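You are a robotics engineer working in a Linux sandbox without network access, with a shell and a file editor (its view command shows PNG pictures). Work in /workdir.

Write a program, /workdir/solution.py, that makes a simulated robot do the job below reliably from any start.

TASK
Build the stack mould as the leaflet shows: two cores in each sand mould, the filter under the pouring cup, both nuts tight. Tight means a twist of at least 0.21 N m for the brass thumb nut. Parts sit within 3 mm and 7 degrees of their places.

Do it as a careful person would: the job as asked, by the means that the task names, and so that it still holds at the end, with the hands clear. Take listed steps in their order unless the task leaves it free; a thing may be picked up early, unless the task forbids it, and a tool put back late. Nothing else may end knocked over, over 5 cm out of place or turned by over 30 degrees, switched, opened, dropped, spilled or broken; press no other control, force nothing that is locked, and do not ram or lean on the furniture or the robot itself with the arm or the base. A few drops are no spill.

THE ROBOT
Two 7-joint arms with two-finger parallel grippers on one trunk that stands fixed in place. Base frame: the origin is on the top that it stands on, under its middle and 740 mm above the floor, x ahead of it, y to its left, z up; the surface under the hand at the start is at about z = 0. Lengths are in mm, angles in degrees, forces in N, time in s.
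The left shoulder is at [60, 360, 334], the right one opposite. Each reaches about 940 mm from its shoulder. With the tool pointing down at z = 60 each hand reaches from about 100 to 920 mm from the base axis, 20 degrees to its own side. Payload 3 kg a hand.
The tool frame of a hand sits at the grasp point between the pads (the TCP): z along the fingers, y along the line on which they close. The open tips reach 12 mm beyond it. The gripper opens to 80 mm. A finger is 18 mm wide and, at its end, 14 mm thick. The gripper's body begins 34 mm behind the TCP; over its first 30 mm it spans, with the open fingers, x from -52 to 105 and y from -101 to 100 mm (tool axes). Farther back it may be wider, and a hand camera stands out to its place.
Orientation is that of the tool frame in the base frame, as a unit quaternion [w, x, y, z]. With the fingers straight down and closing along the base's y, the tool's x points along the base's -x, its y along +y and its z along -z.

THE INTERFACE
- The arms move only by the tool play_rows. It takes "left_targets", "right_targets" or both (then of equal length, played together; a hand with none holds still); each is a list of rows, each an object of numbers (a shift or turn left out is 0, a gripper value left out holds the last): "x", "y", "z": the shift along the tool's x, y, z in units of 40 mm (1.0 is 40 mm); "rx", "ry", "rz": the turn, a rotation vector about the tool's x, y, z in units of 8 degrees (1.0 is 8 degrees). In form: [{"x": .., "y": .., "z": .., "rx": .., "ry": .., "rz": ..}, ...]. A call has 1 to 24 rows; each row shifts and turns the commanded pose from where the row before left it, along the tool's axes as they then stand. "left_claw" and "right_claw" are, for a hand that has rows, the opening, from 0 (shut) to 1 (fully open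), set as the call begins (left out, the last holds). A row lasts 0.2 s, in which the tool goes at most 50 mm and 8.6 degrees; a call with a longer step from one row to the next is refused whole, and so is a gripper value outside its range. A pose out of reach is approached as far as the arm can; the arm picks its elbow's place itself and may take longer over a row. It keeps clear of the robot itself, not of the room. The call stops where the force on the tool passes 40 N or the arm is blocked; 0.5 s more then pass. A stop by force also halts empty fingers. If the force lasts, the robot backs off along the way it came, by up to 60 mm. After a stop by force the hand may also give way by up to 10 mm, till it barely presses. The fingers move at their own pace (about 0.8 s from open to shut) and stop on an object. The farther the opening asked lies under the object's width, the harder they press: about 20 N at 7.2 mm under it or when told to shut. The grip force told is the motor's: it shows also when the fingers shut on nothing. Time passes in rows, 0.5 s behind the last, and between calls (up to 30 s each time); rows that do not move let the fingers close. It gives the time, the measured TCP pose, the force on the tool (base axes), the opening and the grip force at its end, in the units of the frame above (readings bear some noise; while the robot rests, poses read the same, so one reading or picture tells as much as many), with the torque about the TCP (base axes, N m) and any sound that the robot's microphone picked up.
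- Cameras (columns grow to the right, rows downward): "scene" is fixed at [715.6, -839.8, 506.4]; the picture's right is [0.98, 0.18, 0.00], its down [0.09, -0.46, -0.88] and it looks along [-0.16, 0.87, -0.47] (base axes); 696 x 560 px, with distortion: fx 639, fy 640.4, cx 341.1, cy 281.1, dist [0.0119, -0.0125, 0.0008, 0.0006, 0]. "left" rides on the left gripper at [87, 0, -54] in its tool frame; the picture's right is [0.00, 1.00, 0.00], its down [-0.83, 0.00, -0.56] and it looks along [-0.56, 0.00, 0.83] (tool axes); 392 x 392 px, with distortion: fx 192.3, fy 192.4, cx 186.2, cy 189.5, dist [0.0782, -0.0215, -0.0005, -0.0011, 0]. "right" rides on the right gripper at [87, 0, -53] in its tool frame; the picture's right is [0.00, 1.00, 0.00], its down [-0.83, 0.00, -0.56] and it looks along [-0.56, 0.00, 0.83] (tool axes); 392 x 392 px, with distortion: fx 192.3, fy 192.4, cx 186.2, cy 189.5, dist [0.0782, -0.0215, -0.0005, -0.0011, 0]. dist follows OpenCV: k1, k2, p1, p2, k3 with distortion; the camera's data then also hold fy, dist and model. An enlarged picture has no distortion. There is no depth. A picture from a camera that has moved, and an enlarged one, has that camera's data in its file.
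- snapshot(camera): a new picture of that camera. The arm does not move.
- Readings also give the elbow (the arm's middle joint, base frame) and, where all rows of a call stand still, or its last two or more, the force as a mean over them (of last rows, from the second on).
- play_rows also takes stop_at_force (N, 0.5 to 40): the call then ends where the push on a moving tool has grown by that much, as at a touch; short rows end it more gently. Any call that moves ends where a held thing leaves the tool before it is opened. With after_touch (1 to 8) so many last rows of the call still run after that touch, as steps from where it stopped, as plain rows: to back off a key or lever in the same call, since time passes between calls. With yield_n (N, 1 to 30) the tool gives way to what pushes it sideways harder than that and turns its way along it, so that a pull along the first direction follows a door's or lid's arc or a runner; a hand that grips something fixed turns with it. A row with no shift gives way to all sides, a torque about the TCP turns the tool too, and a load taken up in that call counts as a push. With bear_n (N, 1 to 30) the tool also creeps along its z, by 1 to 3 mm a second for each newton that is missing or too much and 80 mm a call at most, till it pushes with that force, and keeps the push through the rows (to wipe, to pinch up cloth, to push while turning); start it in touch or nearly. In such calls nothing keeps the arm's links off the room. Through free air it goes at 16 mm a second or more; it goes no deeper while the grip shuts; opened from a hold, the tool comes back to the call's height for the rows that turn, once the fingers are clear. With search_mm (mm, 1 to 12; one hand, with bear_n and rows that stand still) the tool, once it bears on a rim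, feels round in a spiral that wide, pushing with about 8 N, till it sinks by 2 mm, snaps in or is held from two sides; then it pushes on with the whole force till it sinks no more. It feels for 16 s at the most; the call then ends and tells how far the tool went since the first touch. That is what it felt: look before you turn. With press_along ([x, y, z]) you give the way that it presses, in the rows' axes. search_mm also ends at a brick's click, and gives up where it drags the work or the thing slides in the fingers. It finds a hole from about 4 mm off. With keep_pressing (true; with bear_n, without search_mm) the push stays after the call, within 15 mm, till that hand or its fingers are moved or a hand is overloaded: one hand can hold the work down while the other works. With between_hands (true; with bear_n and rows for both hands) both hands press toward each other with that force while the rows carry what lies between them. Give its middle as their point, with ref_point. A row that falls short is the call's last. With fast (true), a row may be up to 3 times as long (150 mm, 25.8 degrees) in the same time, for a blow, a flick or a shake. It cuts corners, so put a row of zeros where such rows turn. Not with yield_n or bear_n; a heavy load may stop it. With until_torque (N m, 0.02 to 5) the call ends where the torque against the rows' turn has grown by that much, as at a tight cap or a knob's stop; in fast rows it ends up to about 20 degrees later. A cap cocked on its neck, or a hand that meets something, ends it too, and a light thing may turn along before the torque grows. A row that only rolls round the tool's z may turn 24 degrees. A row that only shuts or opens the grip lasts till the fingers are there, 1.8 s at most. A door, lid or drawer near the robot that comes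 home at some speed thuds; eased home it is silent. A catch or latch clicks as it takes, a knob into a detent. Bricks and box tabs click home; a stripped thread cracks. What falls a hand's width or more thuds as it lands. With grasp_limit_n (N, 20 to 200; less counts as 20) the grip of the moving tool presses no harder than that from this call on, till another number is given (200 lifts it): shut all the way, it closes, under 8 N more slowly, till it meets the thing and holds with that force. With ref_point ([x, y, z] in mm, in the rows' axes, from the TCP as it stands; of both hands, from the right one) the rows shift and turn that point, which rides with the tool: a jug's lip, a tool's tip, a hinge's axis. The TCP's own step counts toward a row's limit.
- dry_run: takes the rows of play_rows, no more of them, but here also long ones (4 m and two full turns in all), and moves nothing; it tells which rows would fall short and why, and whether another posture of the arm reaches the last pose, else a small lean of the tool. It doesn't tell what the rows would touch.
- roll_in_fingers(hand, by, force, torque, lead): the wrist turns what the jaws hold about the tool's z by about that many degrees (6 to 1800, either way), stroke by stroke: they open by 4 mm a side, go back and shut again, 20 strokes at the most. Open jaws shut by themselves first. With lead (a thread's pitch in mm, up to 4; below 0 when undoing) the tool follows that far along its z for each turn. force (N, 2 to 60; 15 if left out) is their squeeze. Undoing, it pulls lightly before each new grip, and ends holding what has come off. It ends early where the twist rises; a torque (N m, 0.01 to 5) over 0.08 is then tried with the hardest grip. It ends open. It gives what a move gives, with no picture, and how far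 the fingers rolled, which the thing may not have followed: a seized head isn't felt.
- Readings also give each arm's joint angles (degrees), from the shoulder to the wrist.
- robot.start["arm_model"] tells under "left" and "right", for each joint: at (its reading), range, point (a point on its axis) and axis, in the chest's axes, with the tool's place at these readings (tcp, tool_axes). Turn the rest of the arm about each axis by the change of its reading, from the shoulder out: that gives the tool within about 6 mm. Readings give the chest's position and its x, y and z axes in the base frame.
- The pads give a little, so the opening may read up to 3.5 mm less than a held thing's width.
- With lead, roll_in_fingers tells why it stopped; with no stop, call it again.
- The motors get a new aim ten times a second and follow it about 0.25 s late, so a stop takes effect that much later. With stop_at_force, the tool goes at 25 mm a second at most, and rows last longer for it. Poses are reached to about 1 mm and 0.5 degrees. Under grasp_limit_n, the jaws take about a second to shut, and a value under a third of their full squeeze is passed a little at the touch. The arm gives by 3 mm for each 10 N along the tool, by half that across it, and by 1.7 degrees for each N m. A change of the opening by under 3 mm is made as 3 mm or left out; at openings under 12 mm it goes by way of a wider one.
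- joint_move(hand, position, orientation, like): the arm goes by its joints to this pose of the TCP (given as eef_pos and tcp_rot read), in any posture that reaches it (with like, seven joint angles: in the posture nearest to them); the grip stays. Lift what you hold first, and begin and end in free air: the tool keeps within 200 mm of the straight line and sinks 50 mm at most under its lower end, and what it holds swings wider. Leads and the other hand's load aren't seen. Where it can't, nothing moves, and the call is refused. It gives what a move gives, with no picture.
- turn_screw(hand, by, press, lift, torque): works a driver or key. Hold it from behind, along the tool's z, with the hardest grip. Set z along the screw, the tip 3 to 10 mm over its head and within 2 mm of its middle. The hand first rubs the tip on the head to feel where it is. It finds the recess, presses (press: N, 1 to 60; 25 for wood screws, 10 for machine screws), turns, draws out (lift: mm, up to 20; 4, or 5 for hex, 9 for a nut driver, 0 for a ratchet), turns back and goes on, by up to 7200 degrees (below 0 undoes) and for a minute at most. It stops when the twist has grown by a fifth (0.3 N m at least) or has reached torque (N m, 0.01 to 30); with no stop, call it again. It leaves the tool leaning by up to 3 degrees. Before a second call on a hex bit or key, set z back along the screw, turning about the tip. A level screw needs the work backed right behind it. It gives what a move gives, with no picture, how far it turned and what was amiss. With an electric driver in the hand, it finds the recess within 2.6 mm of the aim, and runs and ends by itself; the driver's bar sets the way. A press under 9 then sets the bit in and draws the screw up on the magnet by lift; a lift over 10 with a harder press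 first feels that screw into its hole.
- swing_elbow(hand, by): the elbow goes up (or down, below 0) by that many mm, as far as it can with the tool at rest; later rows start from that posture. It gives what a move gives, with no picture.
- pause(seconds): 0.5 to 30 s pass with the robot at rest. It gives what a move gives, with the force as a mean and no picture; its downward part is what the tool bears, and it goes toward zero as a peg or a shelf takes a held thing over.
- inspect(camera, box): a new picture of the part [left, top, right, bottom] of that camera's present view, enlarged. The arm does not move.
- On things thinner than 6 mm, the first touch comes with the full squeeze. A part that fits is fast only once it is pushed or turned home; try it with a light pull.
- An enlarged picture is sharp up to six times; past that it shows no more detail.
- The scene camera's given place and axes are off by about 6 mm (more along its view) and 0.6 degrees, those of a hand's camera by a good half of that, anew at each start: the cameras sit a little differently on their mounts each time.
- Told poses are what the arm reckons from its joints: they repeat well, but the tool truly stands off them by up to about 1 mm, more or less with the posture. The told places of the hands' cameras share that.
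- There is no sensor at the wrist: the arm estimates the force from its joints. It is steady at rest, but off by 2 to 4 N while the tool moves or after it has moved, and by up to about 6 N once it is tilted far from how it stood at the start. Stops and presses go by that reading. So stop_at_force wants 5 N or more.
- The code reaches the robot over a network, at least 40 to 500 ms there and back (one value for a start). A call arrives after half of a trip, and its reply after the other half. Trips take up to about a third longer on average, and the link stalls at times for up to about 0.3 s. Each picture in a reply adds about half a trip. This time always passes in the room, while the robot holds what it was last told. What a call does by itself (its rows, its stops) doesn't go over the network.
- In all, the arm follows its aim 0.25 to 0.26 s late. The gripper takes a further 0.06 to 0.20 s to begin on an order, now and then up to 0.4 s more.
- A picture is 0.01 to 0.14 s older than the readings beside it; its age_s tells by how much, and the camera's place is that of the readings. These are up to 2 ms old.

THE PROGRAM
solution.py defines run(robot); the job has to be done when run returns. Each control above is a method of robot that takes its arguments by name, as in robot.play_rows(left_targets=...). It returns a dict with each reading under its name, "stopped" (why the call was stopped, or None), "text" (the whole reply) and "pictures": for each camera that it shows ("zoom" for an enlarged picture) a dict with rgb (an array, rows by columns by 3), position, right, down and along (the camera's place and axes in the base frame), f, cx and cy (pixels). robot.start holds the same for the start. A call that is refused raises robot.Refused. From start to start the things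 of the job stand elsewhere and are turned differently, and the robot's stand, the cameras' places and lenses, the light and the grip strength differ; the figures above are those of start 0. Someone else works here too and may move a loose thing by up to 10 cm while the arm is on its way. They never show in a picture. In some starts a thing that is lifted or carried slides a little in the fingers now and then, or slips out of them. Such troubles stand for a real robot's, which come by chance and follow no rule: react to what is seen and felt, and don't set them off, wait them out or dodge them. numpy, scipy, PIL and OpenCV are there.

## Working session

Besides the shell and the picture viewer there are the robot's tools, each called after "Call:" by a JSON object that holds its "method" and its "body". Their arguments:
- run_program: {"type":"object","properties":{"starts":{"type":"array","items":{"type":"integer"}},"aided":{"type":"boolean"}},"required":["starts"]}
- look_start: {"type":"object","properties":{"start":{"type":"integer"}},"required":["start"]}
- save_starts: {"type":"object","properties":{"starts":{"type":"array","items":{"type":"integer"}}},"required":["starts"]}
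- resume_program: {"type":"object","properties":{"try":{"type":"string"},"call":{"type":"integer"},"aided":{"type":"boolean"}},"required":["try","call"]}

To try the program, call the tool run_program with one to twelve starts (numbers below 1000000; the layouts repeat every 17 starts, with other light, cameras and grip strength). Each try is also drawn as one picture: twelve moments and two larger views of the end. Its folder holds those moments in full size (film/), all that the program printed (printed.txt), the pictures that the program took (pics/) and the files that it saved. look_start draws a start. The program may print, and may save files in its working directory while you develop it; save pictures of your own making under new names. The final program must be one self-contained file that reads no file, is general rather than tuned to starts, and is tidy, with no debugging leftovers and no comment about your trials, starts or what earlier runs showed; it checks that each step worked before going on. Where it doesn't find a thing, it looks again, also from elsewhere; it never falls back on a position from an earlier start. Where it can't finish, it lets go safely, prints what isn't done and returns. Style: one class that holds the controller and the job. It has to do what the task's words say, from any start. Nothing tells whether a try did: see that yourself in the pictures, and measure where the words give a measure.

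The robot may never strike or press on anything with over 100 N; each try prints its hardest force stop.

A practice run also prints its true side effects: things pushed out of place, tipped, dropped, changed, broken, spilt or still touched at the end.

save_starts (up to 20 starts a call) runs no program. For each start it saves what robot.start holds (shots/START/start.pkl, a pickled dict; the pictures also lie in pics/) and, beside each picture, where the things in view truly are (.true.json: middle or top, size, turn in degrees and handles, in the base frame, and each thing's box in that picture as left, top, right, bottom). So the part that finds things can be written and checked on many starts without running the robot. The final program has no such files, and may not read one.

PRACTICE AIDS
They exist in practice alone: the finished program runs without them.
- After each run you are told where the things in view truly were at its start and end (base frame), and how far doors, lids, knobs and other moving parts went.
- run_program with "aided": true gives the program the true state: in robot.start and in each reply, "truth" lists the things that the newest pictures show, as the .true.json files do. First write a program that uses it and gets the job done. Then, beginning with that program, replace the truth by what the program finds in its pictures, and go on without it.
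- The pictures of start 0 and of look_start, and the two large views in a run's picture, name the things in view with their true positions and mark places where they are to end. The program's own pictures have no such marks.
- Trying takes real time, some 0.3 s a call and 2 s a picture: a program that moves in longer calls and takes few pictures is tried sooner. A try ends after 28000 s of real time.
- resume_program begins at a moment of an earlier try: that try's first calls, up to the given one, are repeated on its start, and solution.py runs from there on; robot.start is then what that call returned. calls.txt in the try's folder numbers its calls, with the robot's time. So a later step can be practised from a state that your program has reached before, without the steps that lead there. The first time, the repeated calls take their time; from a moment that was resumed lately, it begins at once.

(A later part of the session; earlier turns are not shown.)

```bash
cd /workdir; cat src/e_plan.py
```

```text
# -------------------------------------------------------------------------------------------- planning

SIDE = {'right': -1, 'left': 1}
SHOULDER = {hand: np.array([60, 360 * side, 334]) for hand, side in SIDE.items()}
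UPPER_ARM, FOREARM, WRIST_BACK, WRIST_OFFSET = 327, 393, 207, 88
DOWN = frame(axes=np.diag([-1.0, 1, -1]))
MARGINS = (1, 3, 5, 7, 11, 17)

# How each kind is held: the width between the pads, their opening round it, and the squeeze. For round parts
# also how far down the finger tips may go in its place, the height of its waist, and how far it may lean and
# still settle upright.
GRIPS = {
    'mould': Record(width=58, opening=68, squeeze=200),
    'cover': Record(width=56, opening=70, squeeze=200),
    'plate': Record(width=56, opening=70, squeeze=200),
    'core': Record(width=16, opening=28, squeeze=20, floor=15.5, waist=16, lean=20),
    'filter': Record(width=30, opening=43, squeeze=20, floor=8, waist=11, lean=35),
    'collar': Record(width=22, opening=34, squeeze=20, floor=2, waist=8, lean=35),
    'nut': Record(width=29, opening=42, squeeze=20, floor=3, waist=11, lean=30),
    'cup': Record(width=56, opening=70, squeeze=20, floor=38, waist=46, lean=15),
}


@lru_cache
def hand_points(opening):
    """Points on the faces of the fingers and on those of the rest of the hand, in the tool frame."""
    solid, fingers, body = hand_shape(opening), [], []
    for box in solid.boxes:
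        group, step = (fingers, 4) if box[5] > -30 else (body, 8)
        group += product(*[np.linspace(a, b, int((b - a) / step) + 2) for a, b in box.reshape(3, 2)])
    (_, z0, z1, radius, _), = solid.cones
    body += [(radius * np.cos(a), radius * np.sin(a), z) for a in np.radians(range(0, 360, 10)) for z in np.arange(z1, z0, -12)]
    return [np.float32(points[distance(solid, points) > -0.5]) for points in (np.array(fingers), np.array(body))]


def skin(kind):
    """Points all over a part, in its own frame."""
    hull = np.vstack(SHAPES[kind].hulls)
    return np.float32(list(product(*[np.linspace(a, b, int((b - a) / 15) + 2) for a, b in zip(hull.min(axis=0), hull.max(axis=0))])))


def yaw_of(hand, poses):
    """The tool's turn about the vertical, and how far that is from the middle of the wrist's range."""
    neutral = heading((poses[..., :3, 3] - SHOULDER[hand]).T) - 45 * SIDE[hand]
    twist = (heading(poses[..., :3, 1].T) - 90 - neutral + 180) % 360 - 180
    return neutral + twist, twist


def arm_joints(hand, poses):
    """For tool poses with the elbow up: the elbow, the wrist, and the way from the tool's axis to the wrist."""
    along, shoulder = poses[:, :3, 2], SHOULDER[hand]
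    back, elbow = poses[:, :3, 3] - WRIST_BACK * along, shoulder
    for _ in range(2):
        offset = unit(np.cross(along, np.cross(elbow - back, along)))
        wrist = back + WRIST_OFFSET * offset
        span, way = norm(wrist - shoulder, axis=1, keepdims=True), unit(wrist - shoulder)
        foot = np.clip((span ** 2 + UPPER_ARM ** 2 - FOREARM ** 2) / (2 * span), -UPPER_ARM, UPPER_ARM)
        elbow = shoulder + foot * way + np.sqrt(UPPER_ARM ** 2 - foot ** 2) * unit((0, 0, 1) - way * way[:, 2:])
    return elbow, wrist, offset


def posture(hand, poses):
    """Points on the underside of the forearm for tool poses, and how hard each pose is for the arm (inf: too hard)."""
    elbow, wrist, offset = arm_joints(hand, poses)
    roll = np.degrees(np.arctan2(-(offset * poses[:, :3, 1]).sum(axis=1), (offset * poses[:, :3, 0]).sum(axis=1)))
    twist = np.maximum(np.abs(yaw_of(hand, poses)[1]), np.abs((180 - roll + 45 * SIDE[hand]) % 360 - 180))
    span, near = norm(wrist - SHOULDER[hand], axis=1), norm((wrist - SHOULDER[hand])[:, :2], axis=1)
    across = np.maximum(-poses[:, 1, 3] * SIDE[hand], 0)
    strain = (twist / 140) ** 4 + np.exp((span - 705) / 12) + np.exp((200 - near) / 35) + (across / 120) ** 2
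    strain[(twist > 150) | (span > 714) | (near < 130) | (across > 250)] = np.inf
    bowl = 58 * np.array([axes[:, 2] for axes in axis_turns() if axes[2, 2] < 0.01])
    joints = [wrist - 40 * offset] + [wrist + k * unit(elbow - wrist) for k in (0, 70, 140, 210)]
    return np.concatenate([joint[:, None] + bowl for joint in joints], axis=1), strain


def widened(heights):
    """A map of heights, widened by each of the MARGINS."""
    maps = [heights]
    for radius in np.diff([0, *MARGINS]):
        maps.append(cv2.dilate(maps[-1], disc(int(radius))))
    return maps[1:]


def lack(heights, poses, points):
    """How far each pose has to rise for its points to be over a map of heights."""
    points = points @ np.float32(poses[:, :3, :3].transpose(0, 2, 1)) + np.float32(poses[:, None, :3, 3])
    return (height_at(heights, points) - points[..., 2]).max(axis=1)


def lift_needed(hand, poses, opening, room, level):
    """How far each tool pose has to rise to keep the margin of a level; the fingers may come nearer."""
    fingers, body = hand_points(opening)
    forearm = posture(hand, poses)[0]
    arm = np.maximum(lack(room[level], poses, body), (height_at(room[max(level, 3)], forearm) - forearm[..., 2]).max(axis=1))
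    return np.maximum(arm + MARGINS[level], lack(room[max(level - 1, 0)], poses, fingers) + 0.5)


def cost(hand, poses, opening, room):
    """How bad each tool pose is, by the arm's strain, the hand's slant and the room round it; inf rules it out."""
    slant, roll = np.degrees(np.arccos(np.clip(-poses[:, 2, 2], -1, 1))), np.abs(poses[:, 2, 1])
    costs = np.where((slant < 56) & (roll < 0.35), posture(hand, poses)[1] + (slant / 45) ** 2 + (roll / 0.2) ** 2, np.inf)
    live, margins = np.flatnonzero(np.isfinite(costs)), np.full(len(poses), 1e-9)
    for level in range(1, len(MARGINS)):
        if len(live):
            live = live[lift_needed(hand, poses[live], opening, room, level) <= 0]
            margins[live] = MARGINS[level]
    return np.where(margins > 1, costs + 12 / margins, np.inf)


def between(hand, start, goal, step, swing=8.0):
    """Tool poses from start to goal, at most step mm and swing degrees apart, turning the way the wrist allows."""
    yaws = [yaw_of(hand, pose)[0] for pose in (start, goal)]
    first, last = [(spin(-yaw) @ pose)[:3, :3] for yaw, pose in zip(yaws, (start, goal))]
    tip, shift = Rotation.from_matrix(last @ first.T).as_rotvec(), goal[:3, 3] - start[:3, 3]
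    count = 1 + int(max(norm(shift) / step, norm(np.degrees(tip) + [0, 0, yaws[1] - yaws[0]]) / swing))
    return [frame(start[:3, 3] + k * shift, spin(np.interp(k, (0, 1), yaws))[:3, :3] @ turn(k * tip) @ first)
            for k in np.arange(1, count + 1) / count]


def rows_through(poses):
    """The rows of play_rows that lead from the first pose through the others."""
    steps = [inv(a) @ b for a, b in zip(poses, poses[1:])]
    return [dict(zip(('x', 'y', 'z', 'rx', 'ry', 'rz'),
                     map(float, [*s[:3, 3] / 40, *np.degrees(Rotation.from_matrix(s[:3, :3]).as_rotvec()) / 8]))) for s in steps]


def pinch(height, tilt):
    """The tool's pose in a round part's frame, when the pads meet it at this height and lean by tilt."""
    return frame((0, 0, height)) @ pitch(tilt) @ DOWN @ frame((0, 0, -5))


def placing_grips(kind):
    """Tool poses in a part's frame with which it can be put in its place, each with a cost of its own."""
    if kind == 'mould':
        return [(frame((-8, 1.2 * side, 26.5)) @ rolled(-10 * side) @ DOWN, 0) for side in (-1, 1)]
    if kind in LONG:
        height, offsets = (20, (0, 20, -20)) if kind == 'cover' else (13.5, (0, 25, -25, 50, -50, 62, -62))
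        return [(frame((x, 0, height + 0.12 * abs(tilt))) @ pitch(tilt) @ DOWN, abs(x) / 40 + abs(tilt) / 30)
                for x, tilt in product(offsets, (-15, 0, 10, 20, 30))]
    tilts = np.radians([0] if kind == 'nut' else [-24, -16, -8, 0, 7, 14, 21, 28, 36, 45])
    return [(pinch(GRIPS[kind].floor + 7 * np.cos(a) + 9 * abs(np.sin(a)), np.degrees(a)), 0) for a in tilts]


def turned(pose, grip, kind):
    """The tool poses that a grip gives on a part, one for each way that the part can be turned and look the same."""
    return np.array([pose @ spin(yaw) @ grip for yaw in range(0, 360, 180 if kind in LONG else 6)])


def either_end(thing):
    """A part's pose and, if it may go either way up, the same pose reversed."""
    reverse = thing.pose @ frame((0, 0, HEIGHT[thing.kind])) @ pitch(180)
    return [thing.pose, reverse] if thing.kind in SYMMETRIC else [thing.pose]


def direct_plans(hand, thing, goal, room, goal_room):
    """Ways to take a part straight to the goal, as (cost, hand, part's pose, tool's poses there and at the goal)."""
    opening = GRIPS[thing.kind].opening
    for pose, (grip, extra) in product(either_end(thing), placing_grips(thing.kind)):
        picks, places = turned(pose, grip, thing.kind), turned(goal, grip, thing.kind)
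        costs = cost(hand, picks, opening, room)[:, None] + extra
        if np.isfinite(costs).any():
            costs = costs + cost(hand, places, opening, goal_room)
            costs += np.abs(yaw_of(hand, picks)[0][:, None] - yaw_of(hand, places)[0]) / 250
            for i, j in zip(*np.unravel_index(np.argsort(costs, axis=None)[:2], costs.shape)):
                if np.isfinite(costs[i, j]):
                    yield Record(cost=costs[i, j], hand=hand, pose=pose, pick=picks[i], place=places[j], final=True)


def free_spots(hand, near, room, past):
    """Some flat, free places on the bench within easy reach, near a given one."""
    low, high = cv2.erode(room[-1], np.ones((25, 25))), cv2.dilate(room[-1], np.ones((25, 25)))
    flat = (high == low) & (high <= BOARD_TOP) & (cv2.erode(room[0], np.ones((51, 51))) == high) & (past < -70)
    places = 40 * np.argwhere(flat[::40, ::40]) + MAP_CORNER
    out = norm(places - SHOULDER[hand][:2], axis=1)
    places = places[(out > 330) & (out < 680) & (places[:, 0] > 200) & (np.abs(places[:, 1] - SHOULDER[hand][1]) < 380)]
    places = places[np.argsort(norm(places - near[:2], axis=1))][:24:3]
    return np.c_[places, height_at(high, places)]


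def resting_poses(hand, kind, grip, places, room):
    """The best tool pose to set down a round part held with a grip on one of the places, with its cost.

    The part is to settle upright; failing that, it is laid on its side to be taken anew.
    """
    best = (np.inf, None)
    for tilt in [t for t in (0, 8, -8, 14, -14, 20, -20, 28, -28, 35, -35) if abs(t) <= GRIPS[kind].lean] + [90, -90]:
        lying = raised(pitch(tilt), -underside(part(kind, pitch(tilt))))
        if (lying @ grip)[2, 2] < -0.55:
            lying = raised(lying, np.clip(lack(np.zeros(MAP_SIZE, np.uint8), (lying @ grip)[None], hand_points(0)[0])[0] + 1, 0, 3))
            poses = np.array([frame(place) @ spin(yaw) @ lying @ grip for place in places for yaw in range(0, 360, 30)])
            costs = cost(hand, poses, GRIPS[kind].opening, room) + min(2.5 * (tilt / GRIPS[kind].lean) ** 2, 15)
            best = min(best, (costs.min(), poses[costs.argmin()]), key=lambda option: option[0])
    return best


def staging_plans(hand, thing, room, past):
    """Ways to move a round part that lies badly to a free place."""
    kind, places = thing.kind, free_spots(hand, middle(thing), room, past)
    for pose, tilt in product(either_end(thing), range(-180, 180, 4)) if len(places) else ():
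        picks = turned(pose, pinch(GRIPS[kind].waist, tilt), kind)
        picks = picks[(picks[:, 2, 2] < -0.55) & (np.abs(picks[:, 2, 1]) < 0.35)]
        if len(picks):
            lifts = np.clip(lack(room[2], picks, hand_points(GRIPS[kind].opening)[0]) + 1.2, 0, 6)
            picks[:, 2, 3] += lifts
            costs = cost(hand, picks, GRIPS[kind].opening, room) + lifts / 8
            if np.isfinite(costs.min()):
                pick = picks[costs.argmin()]
                extra, place = resting_poses(hand, kind, squared(inv(pose) @ pick), places, room)
                if np.isfinite(extra):
                    yield Record(cost=costs.min() + extra, hand=hand, pose=pose, pick=pick, place=place, final=False)


def squared(grip):
    """A grip on a round part, turned about the part's axis till the fingers close along the part's y."""
    return spin(90 - heading(grip[:3, 1])) @ grip
```

```bash
cd /workdir; sed -n 1,330p src/f_job.py
```

```text
# ------------------------------------------------------------------------------------------------- job

def leaflet():
    """The steps in their order.

    Each has a kind of part, its place along the line of the rods, the height of its underside there, and the
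    ledges: how far over that height the part can catch on something as it goes down.
    """
    steps, z = [], BASE_TOP
    for _ in range(4):
        steps += [('mould', 0, z)] + [('core', x, z + HEIGHT['mould'] - SEAT_DEPTH) for x in SEATS]
        z += HEIGHT['mould']
    top = z + HEIGHT['cover']
    steps += [('cover', 0, z), ('filter', 0, top - RECESS_DEPTH), ('plate', 0, top)]
    steps += [('collar', x, top + HEIGHT['plate']) for x in RODS]
    steps += [('nut', x, top + HEIGHT['plate'] + HEIGHT['collar']) for x in RODS] + [('cup', 0, top)]

    def ledges(kind, z):
        if kind in HOLDER:
            return [{'core': SEAT_DEPTH - 8, 'filter': RECESS_DEPTH, 'cup': HEIGHT['plate'] + 2}[kind]]
        cores = [HEIGHT['core'] - SEAT_DEPTH] if kind in ('mould', 'cover') and z > BASE_TOP else []
        return [ledge - z for ledge in (ROD_TOP, THREAD_FOOT) if ledge > z] + cores

    return [Record(kind=kind, x=x, z=z, ledges=ledges(kind, z)) for kind, x, z in steps]


STATIONS = {'right': ((230, -230), (540, -170)), 'left': ((420, 330), (630, 290))}
HOLDER = {'core': 'mould', 'filter': 'cover', 'cup': 'plate'}
NUT_PITCH, NUT_TORQUE = 1.25, 0.32


class Mishap(Exception):
    """A step went wrong in a way that another try may mend."""


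class StackMouldBuilder:
    """Drives the robot and builds the stack mould."""

    def __init__(self, robot):
        self.robot, self.reply = robot, robot.start
        self.correction, self.cast = {hand: np.eye(4) for hand in SIDE}, {}
        self.mount = {hand: inv(self.tool(hand)) @ told_camera(robot.start['pictures'][hand]) for hand in SIDE}
        self.wide = {hand: self.view_of(hand, robot.start['pictures'][hand]) for hand in SIDE}
        self.opening, self.aim = {hand: 80 for hand in SIDE}, {hand: self.tool(hand) for hand in SIDE}
        self.bench, self.past = np.zeros(MAP_SIZE, np.float32), None
        self.steps, self.stack, self.loose, self.surveys = leaflet(), [], [], 0
        self.hand, self.held, self.dropped, self.room = 'right', None, None, widened(self.bench)

    # Moving

    def tool(self, hand=None):
        hand = hand or self.hand
        w, x, y, z = self.reply[f'{hand}_tcp_rot']
        return frame(self.reply[f'{hand}_eef_pos'], Rotation.from_quat([x, y, z, w]).as_matrix())

    def width(self):
        return self.reply[f'{self.hand}_grip_width']

    def play(self, poses, **options):
        """Leads the tool through poses; tells whether it was stopped by a touch that the options ask for."""
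        rows = rows_through([halfway(self.aim[self.hand], self.tool()), *poses])
        for k in range(0, len(rows), 24):
            self.reply = self.robot.play_rows(**{f'{self.hand}_targets': rows[k:k + 24],
                                                 f'{self.hand}_claw': 0 if self.held else self.opening[self.hand] / 80}, **options)
            self.aim[self.hand] = self.tool() if self.reply['stopped'] else poses[-1]
            if self.held and self.width() < GRIPS[self.held.kind].width - 5:
                self.dropped, self.held = part(self.held.kind, self.tool() @ self.held.pose), None
                raise Mishap(f'the {self.dropped.kind} is not in the fingers')
            if self.reply['stopped'] and not options:
                raise Mishap(self.reply['stopped'])
            if self.reply['stopped']:
                return True
        return False

    def move(self, goal, step=25, rest=0, **options):
        return self.play(between(self.hand, self.tool(), goal, step) + [goal] * rest, **options)

    def lower(self, goal, step=2.5, force=7):
        """Feels its way to the goal; tells whether it touched something."""
        return self.move(goal, step, stop_at_force=force)

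    def stir(self, start, depth, radius):
        """Sinks from start in small circles, so that a hole finds its way past a step; tells whether it was stopped."""
        turns = np.arange(1, 25) * 2 * np.pi / 5
        return self.play([frame((radius * np.cos(a), radius * np.sin(a), -depth * a / turns[-1])) @ start for a in turns], stop_at_force=9)

    def route(self, hand, start, goal, opening):
        """Tool poses that lead from start to goal over all that stands between them."""
        way = np.array([start, *between(hand, start, goal, 36)])
        lifts = lift_needed(hand, way, opening, self.room, len(MARGINS) - 1)
        lifts = np.maximum(lifts, lack(self.room[-1], way, hand_points(opening)[0]) + 15)
        if self.held:
            lifts = np.maximum(lifts, lack(self.room[-1], way, carry(self.held.pose, skin(self.held.kind))) + 15)
        if lifts.max() <= 0:
            return list(way[1:])
        heights, k = ndimage.maximum_filter1d(way[:, 2, 3] + np.maximum(lifts + 5, 0), 3), np.arange(len(way))
        way[:, 2, 3] = (heights - 30 * np.abs(k - k[:, None])).max(axis=1)
        return [*between(hand, start, way[0], 30), *way[1:], way[-1], *between(hand, way[-1], goal, 12 if lifts[-1] > 0 else 30)]

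    def travel(self, goal, opening=None):
        """Takes the working hand to the goal through free air, and lets it come to rest with its elbow up."""
        self.opening[self.hand] = opening or self.opening[self.hand]
        self.play(self.route(self.hand, self.tool(), goal, self.opening[self.hand]) + [goal])
        sag = arm_joints(self.hand, goal[None])[0][0, 2] - self.reply[f'{self.hand}_elbow'][2]
        if sag > 25:
            self.reply = self.robot.swing_elbow(hand=self.hand, by=float(sag))

    def use(self, hand):
        """Makes a hand the working one; the other one waits at its own side."""
        if hand != self.hand:
            self.park()
        self.hand = hand

    def park(self):
        self.update_room()
        self.travel(frame((400, 470 * SIDE[self.hand], 330)) @ DOWN)

    def reachable(self, poses):
        """Whether the working arm can go through these tool poses."""
        poses = [self.tool(), *poses]
        way = [pose for a, b in zip(poses, poses[1:]) for pose in between(self.hand, a, b, 1000, 100)]
        try:
            return 'every row is in reach' in self.robot.dry_run(**{f'{self.hand}_targets': rows_through(poses[:1] + way)})['text']
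        except self.robot.Refused:
            return False

    def update_room(self, without=None):
        self.room = widened(draw_heights(self.bench, self.others(without)))

    def others(self, thing):
        return [t for t in self.stack + self.loose if t is not thing]

    # Looking

    def view_of(self, hand, picture):
        tool = told_camera(picture) @ inv(self.mount[hand])
        view = Record(image=cv2.GaussianBlur(np.float32(picture['rgb']), (0, 0), 0.9), f=picture['f'], tool=tool,
                      centre=np.array([picture['cx'], picture['cy']]), mount=self.mount[hand], correction=self.correction[hand],
                      gripper=Record(solid=hand_shape(self.reply[f'{hand}_grip_width']), pose=tool), screens=[])
        if hand in self.cast:
            view.labels = label(view, self.cast[hand])
        return view

    def zoom(self, centre, half):
        """An enlarged view of a square of the working hand's picture."""
        size = len(self.wide[self.hand].image) - 1
        half = np.clip(half, size / 12, size / 2)
        centre = np.clip(centre, half, size - half)
        box = [float(v) for v in (*centre - half, *centre + half)]
        view = self.view_of(self.hand, self.robot.inspect(camera=self.hand, box=box)['pictures']['zoom'])
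        if self.held:
            view.screens = [part(self.held.kind, view.tool @ self.held.pose)]
        return view

    def look(self, points, border=12):
        """A view of some points with a border of so many mm round them."""
        wide = Record(**{**vars(self.wide[self.hand]), 'tool': self.tool()})
        pixels, depth = project(wide, points)
        pixels = np.clip(pixels, 0, len(wide.image))
        return self.zoom((pixels.min(axis=0) + pixels.max(axis=0)) / 2,
                         np.ptp(pixels, axis=0).max() / 2 + border * wide.f / np.median(depth) + 4)

    def viewpoints(self, point, away, count, variety):
        """Tool poses from which the camera sees a point from well-spread directions.

        With a variety above 0 the hand is also turned differently for each; below 0 it is turned little.
        """
        mount, poses, rays = self.mount[self.hand], [], []
        neutral = yaw_of(self.hand, frame(point))
        for twist, tilt, slant, bearing in product(range(-120, 121, 40), (5, 25, 45), (8, 38), range(0, 360, 45)):
            axes, ray = spin(neutral[0] - neutral[1] + twist) @ pitch(tilt) @ DOWN, (spin(bearing) @ pitch(slant))[:3, 2]
            sight = -ray @ (axes @ mount)[:3, :3]
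            line = point + np.arange(20, away, 4)[:, None] * ray
            if abs(sight[0]) < 0.6 * sight[2] and -0.7 * sight[2] < sight[1] < 0.25 * sight[2] \
                    and (height_at(self.room[2], line) < line[:, 2]).all():
                poses.append(frame(point + away * ray - (axes @ mount)[:3, 3]) @ axes)
                rays.append(ray)
        poses, rays = np.reshape(poses, (-1, 4, 4)), np.reshape(rays, (-1, 3))
        costs = cost(self.hand, poses, 80, self.room)

        def unlike(pose):
            return np.degrees(Rotation.from_matrix(poses[:, :3, :3] @ pose[:3, :3].T).magnitude())

        chosen, spread = [], rays[:, 2] * -30 + min(variety, 0) * unlike(self.tool())
        while len(chosen) < count and np.isfinite(costs).any():
            best = np.argmax(spread - 5 * costs)
            costs[best] = np.inf
            if self.reachable([poses[best]]):
                apart = np.degrees(np.arccos(np.clip(rays @ rays[best], -1, 1))) + variety * unlike(poses[best])
                spread = np.minimum(spread, apart) if chosen else apart
                chosen.append(poses[best])
        return sorted(chosen, key=lambda pose: yaw_of(self.hand, pose)[0]) if variety > 0 else chosen

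    def views_round(self, thing, count=3, variety=-0.2):
        """Close views of a thing from several sides, by the nearer hand."""
        point, views = middle(thing), []
        self.use('left' if point[1] > 60 else 'right')
        self.update_room(thing)
        poses = self.viewpoints(point, 215 if thing.kind in LONG else 170, count, variety)
        self.update_room()
        for pose in poses:
            self.travel(pose, 80)
            views.append(self.look(corners(thing), 10 if thing.kind in LONG else 25))
        return views

    def study(self, thing):
        """Measures a thing from close by, whichever way it lies; tells whether it is there."""
        views, others = self.views_round(thing), self.others(thing)
        if len(views) < 2:
            return False
        if thing.kind in LONG:
            fit(thing, views, (3, 3, 10, 10, 10, 4), 12, others)
            thing.score = np.mean(fit(thing, views, (5, 5, 3, 3, 3, 3), 4, others))
        else:
            kinds = SYMMETRIC if thing.kind in SYMMETRIC else (thing.kind,)
            for _ in range(2):
                place = middle(thing)
                vars(thing).update(vars(identify(kinds, place, views, self.bench, others, 0.75)))
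                if norm(middle(thing) - place) < 4:
                    break
        thing.studied = True
        return thing.score > 0.5

    def calibrate(self, hand):
        """Finds how a hand's camera sits on its mount, from views all round a mould."""
        slabs = [t for t in self.loose if t.kind in ('mould', 'cover') and (middle(t)[1] > 60) == (hand == 'left')]
        if not slabs:
            raise Mishap(f'no mould in sight of the {hand} hand')
        slab = min(slabs, key=lambda t: norm(middle(t)[:2] - (500, 280 * SIDE[hand])) + 150 * (t.kind == 'cover'))
        views = self.views_round(slab, 4, 1)
        fit(slab, views, (3, 3, 5, 5, 5, 5), 13, self.others(slab), calibrate=True)
        slack = (3, 3, 3, 3, 3, 3)
        if lean(slab.pose) < 2 and abs(slab.pose[2, 3] - BOARD_TOP) < 4:
            slab.pose[2, 3], slack = BOARD_TOP, (3, 3, 3, 3, 3, 0.03)
        if np.mean(fit(slab, views, slack, 5, self.others(slab), calibrate=True)) < 0.5:
            self.correction[hand][:] = np.eye(4)
            raise Mishap(f'the {hand} camera does not measure the mould')

    def overview(self, hand):
        """Views of a hand's side of the bench from high up, from new places each time."""
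        self.use(hand)
        stations, axes = [], pitch(19) @ DOWN
        shift = min(self.surveys, 1) * 60 * np.array([np.cos(2.4 * self.surveys), np.sin(2.4 * self.surveys)])
        for place in STATIONS[hand]:
            camera = (place[0] + min(shift[0], 0), place[1] + shift[1], 520)
            self.travel(frame(camera - (axes @ self.mount[hand])[:3, 3]) @ axes, 80)
            size = len(self.wide[hand].image)
            stations.append([self.zoom(size * np.array(spot), 0.174 * size) for spot in product((0, 0.5, 1), (0, 0.48))])
        if hand not in self.cast:
            self.cast[hand] = colour_cast(sum(stations, []))
        for view in sum(stations, []):
            view.labels = label(view, self.cast[hand])
        return stations

    def missing(self):
        """The kinds of which fewer are known, and well seen, than the steps to come need."""
        need, have = [step.kind for step in self.steps], [t.kind for t in self.loose if t.studied or sure(t)]
        return [kind for kind in GRIPS if have.count(kind) < need.count(kind)]

    def find_base(self, stations):
        """Looks for the base where it was last seen, then round that place and all over; its load goes along."""
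        def tried(pose):
            base = part('base', pose)
            load = [part(t.kind, pose @ inv(self.stack[0].pose) @ t.pose) for t in self.stack[1:]]
            views = showing(base, sum(stations, []))
            fit(base, views, (0, 0, 5, 8, 8, 0), 9, load)
            base.score = np.mean(sorted(fit(base, views, (0, 0, 3, 4, 4, 0), 4, load))[-2:] or 0)
            return base

        found = [tried(t.pose) for t in self.stack[:1]]
        if not found or found[0].score < 0.45:
            poses = [pose for views in stations for kinds, pose in sightings(views, self.past < 12, [], True) if 'base' in kinds]
            if len(self.stack) > 1:
                poses = [frame((x, y, 0)) @ self.stack[0].pose for x, y in product(range(-36, 37, 18), repeat=2)]
            found += map(tried, poses)
        base = max(found, key=lambda t: t.score + 0.05 * (t is found[0]), default=None)
        if base is None or base.score < 0.3:
            raise Mishap('the base is not found')
        for thing in self.stack[1:]:
            thing.pose = base.pose @ inv(self.stack[0].pose) @ thing.pose
        base.level, self.stack[:1] = 0, [base]

    def survey(self):
        """Finds all parts that are not yet in their places, and the first time what else stands on the bench."""
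        stations = self.overview(self.hand) + self.overview('left' if self.hand == 'right' else 'right')
        self.surveys += 1
        if self.past is None:
            past = past_table(stations)
            self.loose = find_long_parts(stations, past < 12, [])
            self.bench = bench_heights(stations, past, self.loose)
            for hand in sorted(SIDE, key=lambda hand: hand != self.hand):
                self.calibrate(hand)
            self.past = past_table(stations)
        self.find_base(stations)
        self.loose = [t for t in find_long_parts(stations, self.past < 12, self.stack) if t.kind != 'base']
        if len(self.stack) == 1:
            self.bench = bench_heights(stations, self.past, self.stack + self.loose)
        self.loose += find_round_parts(stations, self.past < 12, self.bench, self.stack + self.loose)
        for thing in sorted((t for t in self.loose if not sure(t)), key=lambda t: -t.score):
            alike = SYMMETRIC if thing.kind in SYMMETRIC else (thing.kind,)
            if not set(alike) & set(self.missing()) or not self.study(thing) or not vacant(middle(thing), self.others(thing)):
                self.loose = [t for t in self.loose if t is not thing]
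        self.update_room()

    # Picking

    def plan(self, things, goal):
        """The best way that the arms can go to bring one of the things to the goal, or else nearer to that."""
        for staging in (False, True):
            for thing in things:
                self.update_room(thing)
                if not staging:
                    there = widened(draw_heights(self.bench, self.loose)) if thing.kind == 'mould' else self.room
                    plans = [plan for hand in SIDE for plan in direct_plans(hand, thing, goal, self.room, there)]
                else:
                    plans = [plan for hand in SIDE if thing.kind not in LONG for plan in staging_plans(hand, thing, self.room, self.past)]
                for plan in sorted(plans, key=lambda plan: plan.cost)[:12]:
                    above = [raised(pose, max(240 - pose[2, 3], 50)) for pose in (plan.pick, plan.place)]
                    self.use(plan.hand)
                    if self.reachable([above[0], plan.pick, above[0], above[1], plan.place]):
                        thing.pose, plan.thing = plan.pose, thing
                        return plan
        return None

    def confirm(self, thing, views):
        """Measures a thing anew where it is believed to be; tells whether it is there."""
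        others = self.others(thing)
        if thing.kind in LONG:
```

```bash
cd /workdir; sed -n 330,620p src/f_job.py; cat dev/mk.py dev/trailer.py
```

```text
        if thing.kind in LONG:
            found = part(thing.kind, thing.pose)
            found.score = np.mean(fit(found, views, (3, 3, 3, 4, 4, 2), 5, others))
        elif lean(thing.pose) < 0.1:
            found = identify((thing.kind,), middle(thing), views, self.bench, others, -1)
        else:
            found = part(thing.kind, thing.pose)
            found.score = np.mean(fit(found, views, (3, 3, 3, 2, 2, 1), 2.5, others))
        if found.score > 0.45:
            thing.pose = found.pose
        return found.score > 0.45

    def pick(self, plan):
        """Measures the plan's thing on the way down and takes it; tells whether it was there."""
        thing, hold, views = plan.thing, GRIPS[plan.thing.kind], []
        grip = inv(thing.pose) @ plan.pick
        clear = corners(thing)[:, 2].max() - carry(plan.pick, hand_points(hold.opening)[0])[:, 2].min() + 8
        self.update_room()
        self.travel(raised(plan.pick, clear + 45), hold.opening)
        views.append(self.look(corners(thing), 15))
        if not self.confirm(thing, views):
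            return False
        self.move(raised(thing.pose @ grip, clear), 15, 1)
        views.append(self.look(corners(thing)))
        if not self.confirm(thing, views):
            return False
        pick = thing.pose @ grip
        if self.lower(raised(pick, 0.6 * clear), 4) or self.lower(pick, 3) and self.tool()[2, 3] > pick[2, 3] + 2.5:
            self.move(raised(self.tool(), 40))
            return False
        self.loose = [t for t in self.loose if t is not thing]
        self.update_room()
        self.held = part(thing.kind, inv(grip))
        self.held.origin = thing.pose
        self.play([self.tool()], grasp_limit_n=hold.squeeze)
        if self.width() > hold.width + 2.5:
            self.release(hold.opening)
            raise Mishap(f'the {thing.kind} sits wrongly in the fingers')
        self.held.pose[[0, 2], 3] = (inv(self.tool()) @ thing.pose)[[0, 2], 3]
        self.move(raised(self.tool(), 16), 8)
        return True

    def measure_held(self, view):
        """Finds how the held part sits in the fingers; returns the angle by which it has turned there."""
        seen = Record(**{**vars(view), 'tool': np.eye(4), 'screens': [], 'gripper': Record(solid=view.gripper.solid, pose=np.eye(4))})
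        held, long = self.held, self.held.kind in LONG
        tries = [part(held.kind, held.pose)]
        near = [part(t.kind, inv(view.tool) @ t.pose) for t in self.stack if t.kind in ('base', HOLDER.get(held.kind))]
        tries[0].score = fit(tries[0], [seen], (2, 4, 1, 2, 1, 2) if long else (0.5, 3, 0.5, 1.2, 0.3, 1.2), 4, near)[0]
        if tries[0].score < 0.6:
            for tilt, slide in product((-20, -13, -6, 0, 6, 13, 20), (0, 5)):
                tries.append(part(held.kind, frame((0, 0, slide + 5)) @ pitch(tilt) @ frame((0, 0, -5)) @ held.pose))
                tries[-1].score = fit(tries[-1], [seen], (1 + 3 * long, 5, 1, 4, 0.6 + long, 4), 5, near)[0] - 0.08
        best = max(tries, key=lambda t: t.score)
        if best.score < 0.35:
            raise Mishap(f'the {held.kind} is not seen in the fingers')
        change, held.pose = np.degrees(np.arccos(np.clip(best.pose[:3, 2] @ held.pose[:3, 2], -1, 1))), best.pose
        return change

    def held_corners(self):
        return carry(self.tool(), corners(self.held))

    def release(self, opening, lift=35):
        """Opens the fingers and draws the hand up; returns the part as it was left."""
        thing, self.held, self.opening[self.hand] = part(self.held.kind, self.tool() @ self.held.pose), None, opening
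        self.play([self.tool()])
        self.move(raised(self.tool(), lift), 12, 1)
        return thing

    def set_down(self, place):
        """Puts the held part on the bench, about where a tool pose leaves it."""
        self.travel(raised(place, 30))
        self.measure_held(self.look(self.held_corners()))
        kind = self.held.kind
        ground = height_at(self.bench, carry(place, middle(self.held)))
        gap = 0 if kind in LONG else underside(part(kind, place @ self.held.pose)) - ground
        if not self.lower(raised(place, 5 - gap), 5):
            self.lower(raised(place, -1.5 - gap), 1.5, 5)
        thing = self.release(GRIPS[kind].opening)
        if kind not in LONG and lean(thing.pose) < 60:
            thing.pose = frame((*middle(thing)[:2], ground))
        self.loose.append(thing)
        self.update_room()
        return thing

    def put_back(self):
        """Frees the hand: a long part goes back where it was, a round one to a free place."""
        held = self.held
        if held.kind in LONG:
            return self.set_down(held.origin @ inv(held.pose))
        places = free_spots(self.hand, self.tool()[:3, 3], self.room, self.past)
        price, place = resting_poses(self.hand, held.kind, squared(inv(held.pose)), places, self.room) if len(places) else (np.inf, None)
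        return self.set_down(place if np.isfinite(price) else held.origin @ inv(held.pose))

    # Placing

    def holder(self, step):
        """The part that a step's part is set into, or else the base."""
        return [t for t in self.stack if t.kind == HOLDER.get(step.kind, 'base')][-1]

    def goal(self, step):
        holder = self.holder(step).pose
        return frame((*carry(holder, (step.x, 0, 0))[:2], holder[2, 3] + step.z - self.holder(step).level)) @ spin(heading(holder[:3, 0]))

    def aimed(self, step, place):
        """The tool pose, turned about like place, that brings the held part to the step's goal."""
        goal, held = self.goal(step), self.held
        if held.kind in LONG:
            return min((goal @ spin(yaw) @ inv(held.pose) for yaw in (0, 180)), key=lambda p: norm(p[:3, :3] - place[:3, :3]))
        axis = (place @ held.pose)[:3, 2]
        upright = frame(axes=turn(np.cross(axis, (0, 0, 1)) * (lean(place @ held.pose) > 3))) @ place
        return frame(goal[:3, 3] - (upright @ held.pose)[:3, 3]) @ upright

    def marks(self, step):
        """Points on what a step's part is to be set on."""
        if step.kind in HOLDER:
            return corners(self.holder(step))
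        return carry(self.stack[0].pose, [(x, 0, z) for x in ([step.x] if step.x else RODS) for z in (ROD_TOP - 20, ROD_TOP)])

    def measure_holder(self, step, views):
        """Measures anew what a step's part is to be set on."""
        holder = self.holder(step)
        found = part('tips' if holder.kind == 'base' else holder.kind, holder.pose)
        slack = (0, 0, 0, 4, 4, 1.5) if found.kind == 'tips' and step.x else (0, 0, 2, 4, 4, 1.5)
        support = fit(found, views, slack, 5, [t for t in self.stack[1:] if t is not holder])
        if support.max() < 0.45:
            raise Mishap(f'the {holder.kind} is not where it was')
        holder.pose = found.pose

    def sight_rods(self, step, plan):
        """Measures the rods with the empty hand turned as it will be for the step, so that its errors cancel."""
        self.update_room()
        self.travel(raised(plan.place, ROD_TOP + 80 - plan.place[2, 3]), GRIPS[step.kind].opening)
        views = [self.look(self.marks(step))]
        self.measure_holder(step, views)
        self.move(raised(self.tool(), -50), 20, 1)
        self.measure_holder(step, views + [self.look(self.marks(step))])

    def hover(self, step, place):
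        """Brings the held part just over its first ledge, measuring it and its goal."""
        entry = step.ledges[0]
        if step.kind in HOLDER:
            over = lift_needed(self.hand, self.aimed(step, place)[None], self.opening[self.hand], self.room, len(MARGINS) - 1)[0]
            self.travel(raised(self.aimed(step, place), max(over + 5, entry + 50)))
            self.measure_holder(step, [self.look(self.marks(step))])
            self.move(raised(self.aimed(step, place), max(over + 5, entry + 50)))
            self.move(raised(self.aimed(step, place), entry + 16), 12, 1)
        else:
            self.travel(raised(self.aimed(step, place), entry + 22))
        view = self.look(np.vstack([self.held_corners(), self.marks(step)]) if step.kind not in LONG else self.held_corners())
        self.measure_held(view)
        if step.kind not in LONG:
            self.measure_holder(step, [view])
        target = self.aimed(step, place)
        points = carry(target, np.vstack(hand_points(self.width())))
        if min(distance(t.solid, carry(inv(t.pose), points)).min() for t in self.stack) < 0.3:
            raise Mishap(f'the {step.kind} has turned too far in the fingers')
        self.move(raised(target, entry + 8), 4)

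    def height(self, step):
        """How far the held part is over its goal."""
        return (self.tool() @ self.held.pose)[2, 3] - self.goal(step)[2, 3]

    def ease(self, step, place, height):
        """Sets the held part straight where it is, then draws it up to a height over its goal."""
        target = self.aimed(step, place)
        self.move(raised(target, self.height(step) + 1.5), 1, 1)
        if self.lower(raised(target, max(height, self.height(step))), 4, 12):
            raise Mishap(f'the {step.kind} is stuck')

    def pass_ledge(self, step, place, ledge, radius):
        """One go at taking the held part down past a ledge, straight or stirred; it is eased back if that fails."""
        target = self.aimed(step, place)
        if not self.lower(raised(target, ledge + 3.5), 8, 10) and not (radius and self.stir(raised(target, ledge + 3), 6, radius)):
            self.lower(raised(target, max(ledge - 7, -2.5)), 1.8, 6)
        passed = self.height(step) < max(ledge - 4.5, 2.2)
        if step.kind in LONG or not passed:
            passed &= self.measure_held(self.look(self.held_corners())) < 1.5
        if not passed:
            self.ease(step, place, ledge + 3.5)
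        return passed

    def insert(self, step, place):
        """Lowers the held part into its place and tells whether it got there; if not, it is lifted clear again."""
        self.hover(step, place)
        if all(any(self.pass_ledge(step, place, ledge, radius) for radius in (0, 1, 1.5, 2)) for ledge in step.ledges):
            if step.kind == 'nut':
                return self.screw_down(step, place)
            target = self.aimed(step, place)
            for _ in range(3):
                if self.height(step) > 6:
                    self.lower(raised(target, 4), 8, 10)
            if step.ledges[-1] > 7:
                self.lower(raised(target, -2.5), 1.5, 6)
            if self.height(step) < 2.2:
                return True
        self.ease(step, place, step.ledges[0] + 16)
        return False

    def roll(self, by):
        """Turns the nut between the fingers along its thread; tells whether the twist reached the full torque."""
        self.reply = self.robot.roll_in_fingers(hand=self.hand, by=by, lead=float(np.sign(by)) * NUT_PITCH, force=20, torque=NUT_TORQUE)
        self.aim[self.hand] = self.tool()
        return 'rose to the torque' in (self.reply['stopped'] or '')

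    def screw_down(self, step, place):
        """Starts the held nut on its thread, turns it tight and draws the hand up; one that binds is backed off."""
        seat = self.aimed(step, place)
        self.lower(seat, 1.5, 5)
        self.reply = self.robot.play_rows(**{f'{self.hand}_targets': [{'rz': 2}] * 4}, bear_n=4)
        self.held = None
        for _ in range(8):
            tight, gap = self.roll(1800), self.tool()[2, 3] - seat[2, 3]
            if gap < (2 if tight else -3):
                break
            if tight:
                self.roll(-200)
        self.play([self.tool()])
        self.move(raised(self.tool(), 35), 12, 1)
        if not tight or gap >= 2:
            raise Mishap('the nut does not come tight')
        return True

    def seated(self, step, thing):
        """Whether a part is seen in its place; then it joins the stack, else the loose parts if it is seen at all."""
        goal = self.goal(step)
        thing.pose = goal if thing.kind not in LONG else min((goal @ spin(yaw) for yaw in (0, 180)), key=lambda p: norm(p - thing.pose))
        if fit(thing, [self.look(corners(thing))], (1, 1, 1, 1, 1, 1), 2.5, self.stack)[0] < 0.5 and not self.study(thing):
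            raise Mishap(f'the {step.kind} is not in its place')
        there = thing.kind == step.kind and norm(middle(thing) - carry(goal, (0, 0, HEIGHT[step.kind] / 2))) < 2.5 \
            and min(lean(thing.pose), 180 - lean(thing.pose) if step.kind in SYMMETRIC else 180) < 5
        if there:
            thing.pose, thing.level = frame(middle(thing) - (0, 0, HEIGHT[step.kind] / 2)) @ spin(heading(thing.pose[:3, 0])), step.z
        (self.stack if there else self.loose).append(thing)
        self.update_room()
        return there

    def attempt(self, step):
        """One go at a step; tells whether its part is in its place after it."""
        goal, dropped, self.dropped = self.goal(step), self.dropped, None
        if dropped and norm((middle(dropped) - goal[:3, 3])[:2]) < 40:
            return self.seated(step, dropped)
        things = sorted((t for t in self.loose if t.kind == step.kind), key=lambda t: norm(middle(t) - goal[:3, 3]))
        plan = self.plan(things, goal)
        if plan is None:
            raise Mishap(f'no {step.kind} is found that can be gripped')
        if plan.final and step.kind not in HOLDER:
            self.sight_rods(step, plan)
        if not self.pick(plan):
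            if not self.study(plan.thing):
                raise Mishap(f'the {step.kind} is not where it was')
            return False
        if not plan.final:
            self.set_down(plan.place)
            return False
        if not any(self.insert(step, plan.place) for _ in range(2)):
            self.put_back()
            return False
        return self.seated(step, self.release(GRIPS[step.kind].opening) if self.held else part('nut', goal))

    def recover(self):
        """Frees the working hand and draws it up."""
        if self.held:
            self.put_back()
        self.play([self.tool()])
        self.move(raised(self.tool(), np.clip(300 - self.tool()[2, 3], 0, 60)))

    def build(self):
        """Does the steps in their order; after a mishap it frees the hand, looks round again and goes on."""
        tries, lost = 0, True
        while self.steps and tries < 8:
            tries += 1
            try:
                if lost:
                    self.recover()
                    self.survey()
                    lost = False
                if self.attempt(self.steps[0]):
                    self.steps, tries = self.steps[1:], 0
            except (Mishap, self.robot.Refused) as mishap:
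                print(f'Trying again: {mishap}')
                lost = True
        self.park()
        print('Not done: ' + ', '.join(step.kind for step in self.steps) if self.steps else 'The stack mould is built.')


def run(robot):
    StackMouldBuilder(robot).build()
"""mk.py [final] | [exp=file] [resume=RUNDIR:CALL]"""
import sys,glob,pickle,base64
a=dict(x.split('=',1) if '=' in x else (x,1) for x in sys.argv[1:])
s=''.join(open(f).read() for f in sorted(glob.glob('/workdir/src/[a-z]_*.py')))
if 'final' not in a:
    s+=open('/workdir/dev/trailer.py').read()
    if 'exp' in a: s+=open(a['exp']).read()
    if 'resume' in a:
        d,n=a['resume'].split(':'); S=pickle.load(open(f'/workdir/runs/{d}/states.pkl','rb'))
        s+=f"\nRESUME=({int(n)},{base64.b64encode(S[int(n)][1])!r})\n"
open('/workdir/solution.py','w').write(s); compile(s,'solution.py','exec'); print(len(s.splitlines()),'lines')


# ======================= development trailer =======================
import pickle, time, zlib, base64, traceback, copy
np.set_printoptions(suppress=True, precision=2, linewidth=200)
LOG, VIEWS, STATES = [], [], {}
B = StackMouldBuilder
def _d(t): return f"{t.kind} {middle(t).round(1)} yaw {heading(t.pose[:3,0]):.1f} lean {lean(t.pose):.1f} s{t.score:.2f}"
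def _p(h,p): return f"{p[:3,3].round(1)} tw {yaw_of(h,p)[1]:.0f} tilt {np.degrees(np.arcsin(p[2,0])):.0f} roll {np.degrees(np.arcsin(p[2,1])):.0f}"
class Proxy:
    def __init__(s, r, n=0): s.r=r; s.n=n; s.start=r.start; s.Refused=r.Refused; s.t=r.start.get('t',0); s.truth=[]
    def __getattr__(s, k):
        f=getattr(s.r,k)
        def g(**a):
            s.n+=1; out=f(**a); s.t=out.get('t',s.t)
            if k=='inspect': s.pic=out['pictures']['zoom']
            if out.get('truth'): s.truth=out['truth']
            if k in ('roll_in_fingers','swing_elbow'):
                h=a['hand']; print('   ',k,round(a['by']),'t',out['t'],out[h+'_eef_pos'],'elbow',out[h+'_elbow'],'q',np.round(out[h+'_joint angles']).astype(int),out.get('fingers rolled'),out.get('strokes'),out['stopped'],out.get('sound') or '')
            if (k=='dry_run' and 'every row is in reach' not in out['text']): print('     ',k,out['text'][:330].replace('\n',' '))
            return out
        return g
def wrap(name, after=None, before=None):
    f=getattr(B,name)
    def g(self,*a,**k):
        pre=before(self,*a,**k) if before else None
        try: out=f(self,*a,**k)
        except Mishap as e:
            print(f'   !{name}: {e}'); raise
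        if after: after(self,out,pre,*a,**k)
        return out
    setattr(B,name,g)
def a_play(s,out,pre,poses,**o):
    h=s.hand; e=s.tool()[:3,3]-poses[-1][:3,3]; r=np.degrees(Rotation.from_matrix(s.tool()[:3,:3]@poses[-1][:3,:3].T).magnitude())
    print(f"      #{s.robot.n} t{s.robot.t:.0f} {h[0]} n{len(poses)} {s.tool()[:3,3].round(1)} e{e.round(1)} r{r:.1f} F{np.round(s.reply[h+'_contact_force'])} M{np.round(s.reply[h+'_moment'],2)} w{s.width()} g{s.reply[h+'_gripper_force']} q{np.round(s.reply[h+'_joint angles']).astype(int)[[0,1,2,6]]} sag{arm_joints(h,s.tool()[None])[0][0,2]-s.reply[h+'_elbow'][2]:.0f}",(s.reply['stopped'] or '').replace('the force on the tool changed by as much as was asked','TOUCH').replace("; the commanded pose now lies on the row's line, as far along as the tool got",'')[:150], s.reply.get('sound') or '')
wrap('play',a_play)
def a_zoom(s,v,pre,*a):
    v.id=len(VIEWS)
    VIEWS.append(dict(png=cv2.imencode('.png',s.robot.pic['rgb'])[1],f=v.f,tool=v.tool,centre=v.centre,mount=v.mount,correction=v.correction.copy(),width=s.width(),hand=s.hand,cast=s.cast.get(s.hand),held=copy.deepcopy(s.held and (s.held.kind,s.held.pose)),truth=s.robot.truth,n=s.robot.n))
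wrap('zoom',a_zoom)
_fit=fit; LAST=[None]
def fit(thing,views,slack,span,others=(),calibrate=False):
    p0=thing.pose.copy(); out=_fit(thing,views,slack,span,others,calibrate); LAST[0]=out
    LOG.append((thing.kind,[getattr(v,'id',None) for v in views],p0,thing.pose.copy(),out,[(t.kind,t.pose) for t in others],bool(len(views) and np.allclose(views[0].tool,np.eye(4)))))
    return out
def tru(s,t):
    T=[x for x in s.robot.truth if t.kind in x['name'] or (t.kind=='tips' and 'base' in x['name'])]
    if not T: return ''
    x=min(T,key=lambda x:norm(middle(t)-x['centre'])); return f"| true {x['centre']} {x['yaw']} {x['tilt']}"
wrap('confirm',lambda s,o,pre,t,v:print(f'   confirm v{v[-1].id} {o}',_d(t),'moved',(middle(t)-pre).round(1),'sup',LAST[0].round(2),tru(s,t)),lambda s,t,v:middle(t))
wrap('study',lambda s,o,pre,t:print(f'   study v{len(VIEWS)-1} {o}',pre,'->',_d(t),tru(s,t)),lambda s,t:_d(t))
def a_held(s,o,pre,v):
    w=part(s.held.kind,v.tool@s.held.pose); print(f'   held v{v.id} turn {o:.1f} shift',(middle(s.held)-pre).round(2),'sup',LAST[0].round(2),_d(w),tru(s,w))
wrap('measure_held',a_held,lambda s,v:middle(s.held))
wrap('measure_holder',lambda s,o,pre,st,v:print(f'   holder v{v[-1].id}',_d(s.holder(st)),'moved',(middle(s.holder(st))-pre).round(2),'sup',LAST[0].round(2),tru(s,s.holder(st))),lambda s,st,v:middle(s.holder(st)))
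wrap('seated',lambda s,o,pre,st,t:print(f'   seated v{len(VIEWS)-1} {o}',_d(t),'off',(t.pose[:3,3]-s.goal(st)[:3,3]).round(1),'sup',LAST[0].round(2),tru(s,t)))
wrap('pass_ledge',lambda s,o,pre,st,p,l,r:print(f'   ledge {l} r{r} {o} h{s.height(st):.1f}'))
wrap('insert',lambda s,o,pre,st,p:print(f'   insert {o}'))
wrap('plan',lambda s,p,pre,*a:print('  PLAN',f'{time.process_time()-pre:.1f}s',p and f"{_d(p.thing)} {p.hand} final {p.final} c{p.cost:.1f} {_p(p.hand,p.pick)} -> {_p(p.hand,p.place)}"),lambda *a:time.process_time())
wrap('calibrate',lambda s,o,pre,h:print('   calib',h,s.correction[h][:3,3].round(2),np.degrees(Rotation.from_matrix(s.correction[h][:3,:3]).as_rotvec()).round(2),LAST[0].round(2)))
def a_survey(s,o,pre):
    for t in s.stack+s.loose: print('    ',_d(t))
    print('  SURVEY missing',s.missing(),'t',s.robot.t)
wrap('survey',a_survey)
def snapshot(s,tag):
    d={k:v for k,v in vars(s).items() if k not in('robot','reply','room') and not callable(v)}
    d=copy.deepcopy(d)
    for v in d['wide'].values(): v.image=np.zeros(v.image.shape,np.uint8)
    if d['past'] is not None: d['past']=np.clip(d['past'],-120,120).astype(np.int8)
    d['bench']=d['bench'].astype(np.int16)
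    STATES[s.robot.n]=(tag,zlib.compress(pickle.dumps(d),1))
T0=time.time()
def b_attempt(s,st):
    print(f'STEP {21-len(s.steps)} {st.kind} {st.x} call {s.robot.n} t {s.robot.t:.0f} real {time.time()-T0:.0f}'); snapshot(s,st.kind)
wrap('attempt',None,b_attempt)
wrap('screw_down',None,lambda s,st,p:(print('SCREW call',s.robot.n),setattr(s,'place',p),snapshot(s,'screw')))
def restore(robot,n,blob):
    s=B.__new__(B); vars(s).update(pickle.loads(zlib.decompress(base64.b64decode(blob))))
    s.robot,s.reply=Proxy(robot,n),robot.start; s.bench=np.float32(s.bench); s.past=np.float32(s.past)
    for t in s.stack+s.loose+[s.held]*bool(s.held): t.solid=SHAPES[t.kind]
    s.update_room(); s.aim={h:s.tool(h) for h in SIDE}; s.dropped=getattr(s,'dropped',None); s.steps=leaflet()[20-len(s.steps):]
    s.recover=lambda:vars(s).pop('recover')
    first=[True]; old=s.survey
    def survey():
        if first: first.pop()
        else: old()
    s.survey=survey
    return s
def run(robot):
    s=restore(robot,*RESUME) if RESUME else B(Proxy(robot))
    try: experiment(s)
    except BaseException: print(traceback.format_exc()[-900:])
    print('END t',s.robot.t,'real',round(time.time()-T0))
    pickle.dump((VIEWS,LOG),open('views.pkl','wb')); pickle.dump(STATES,open('states.pkl','wb'))
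def experiment(s): s.build()
RESUME=None
```

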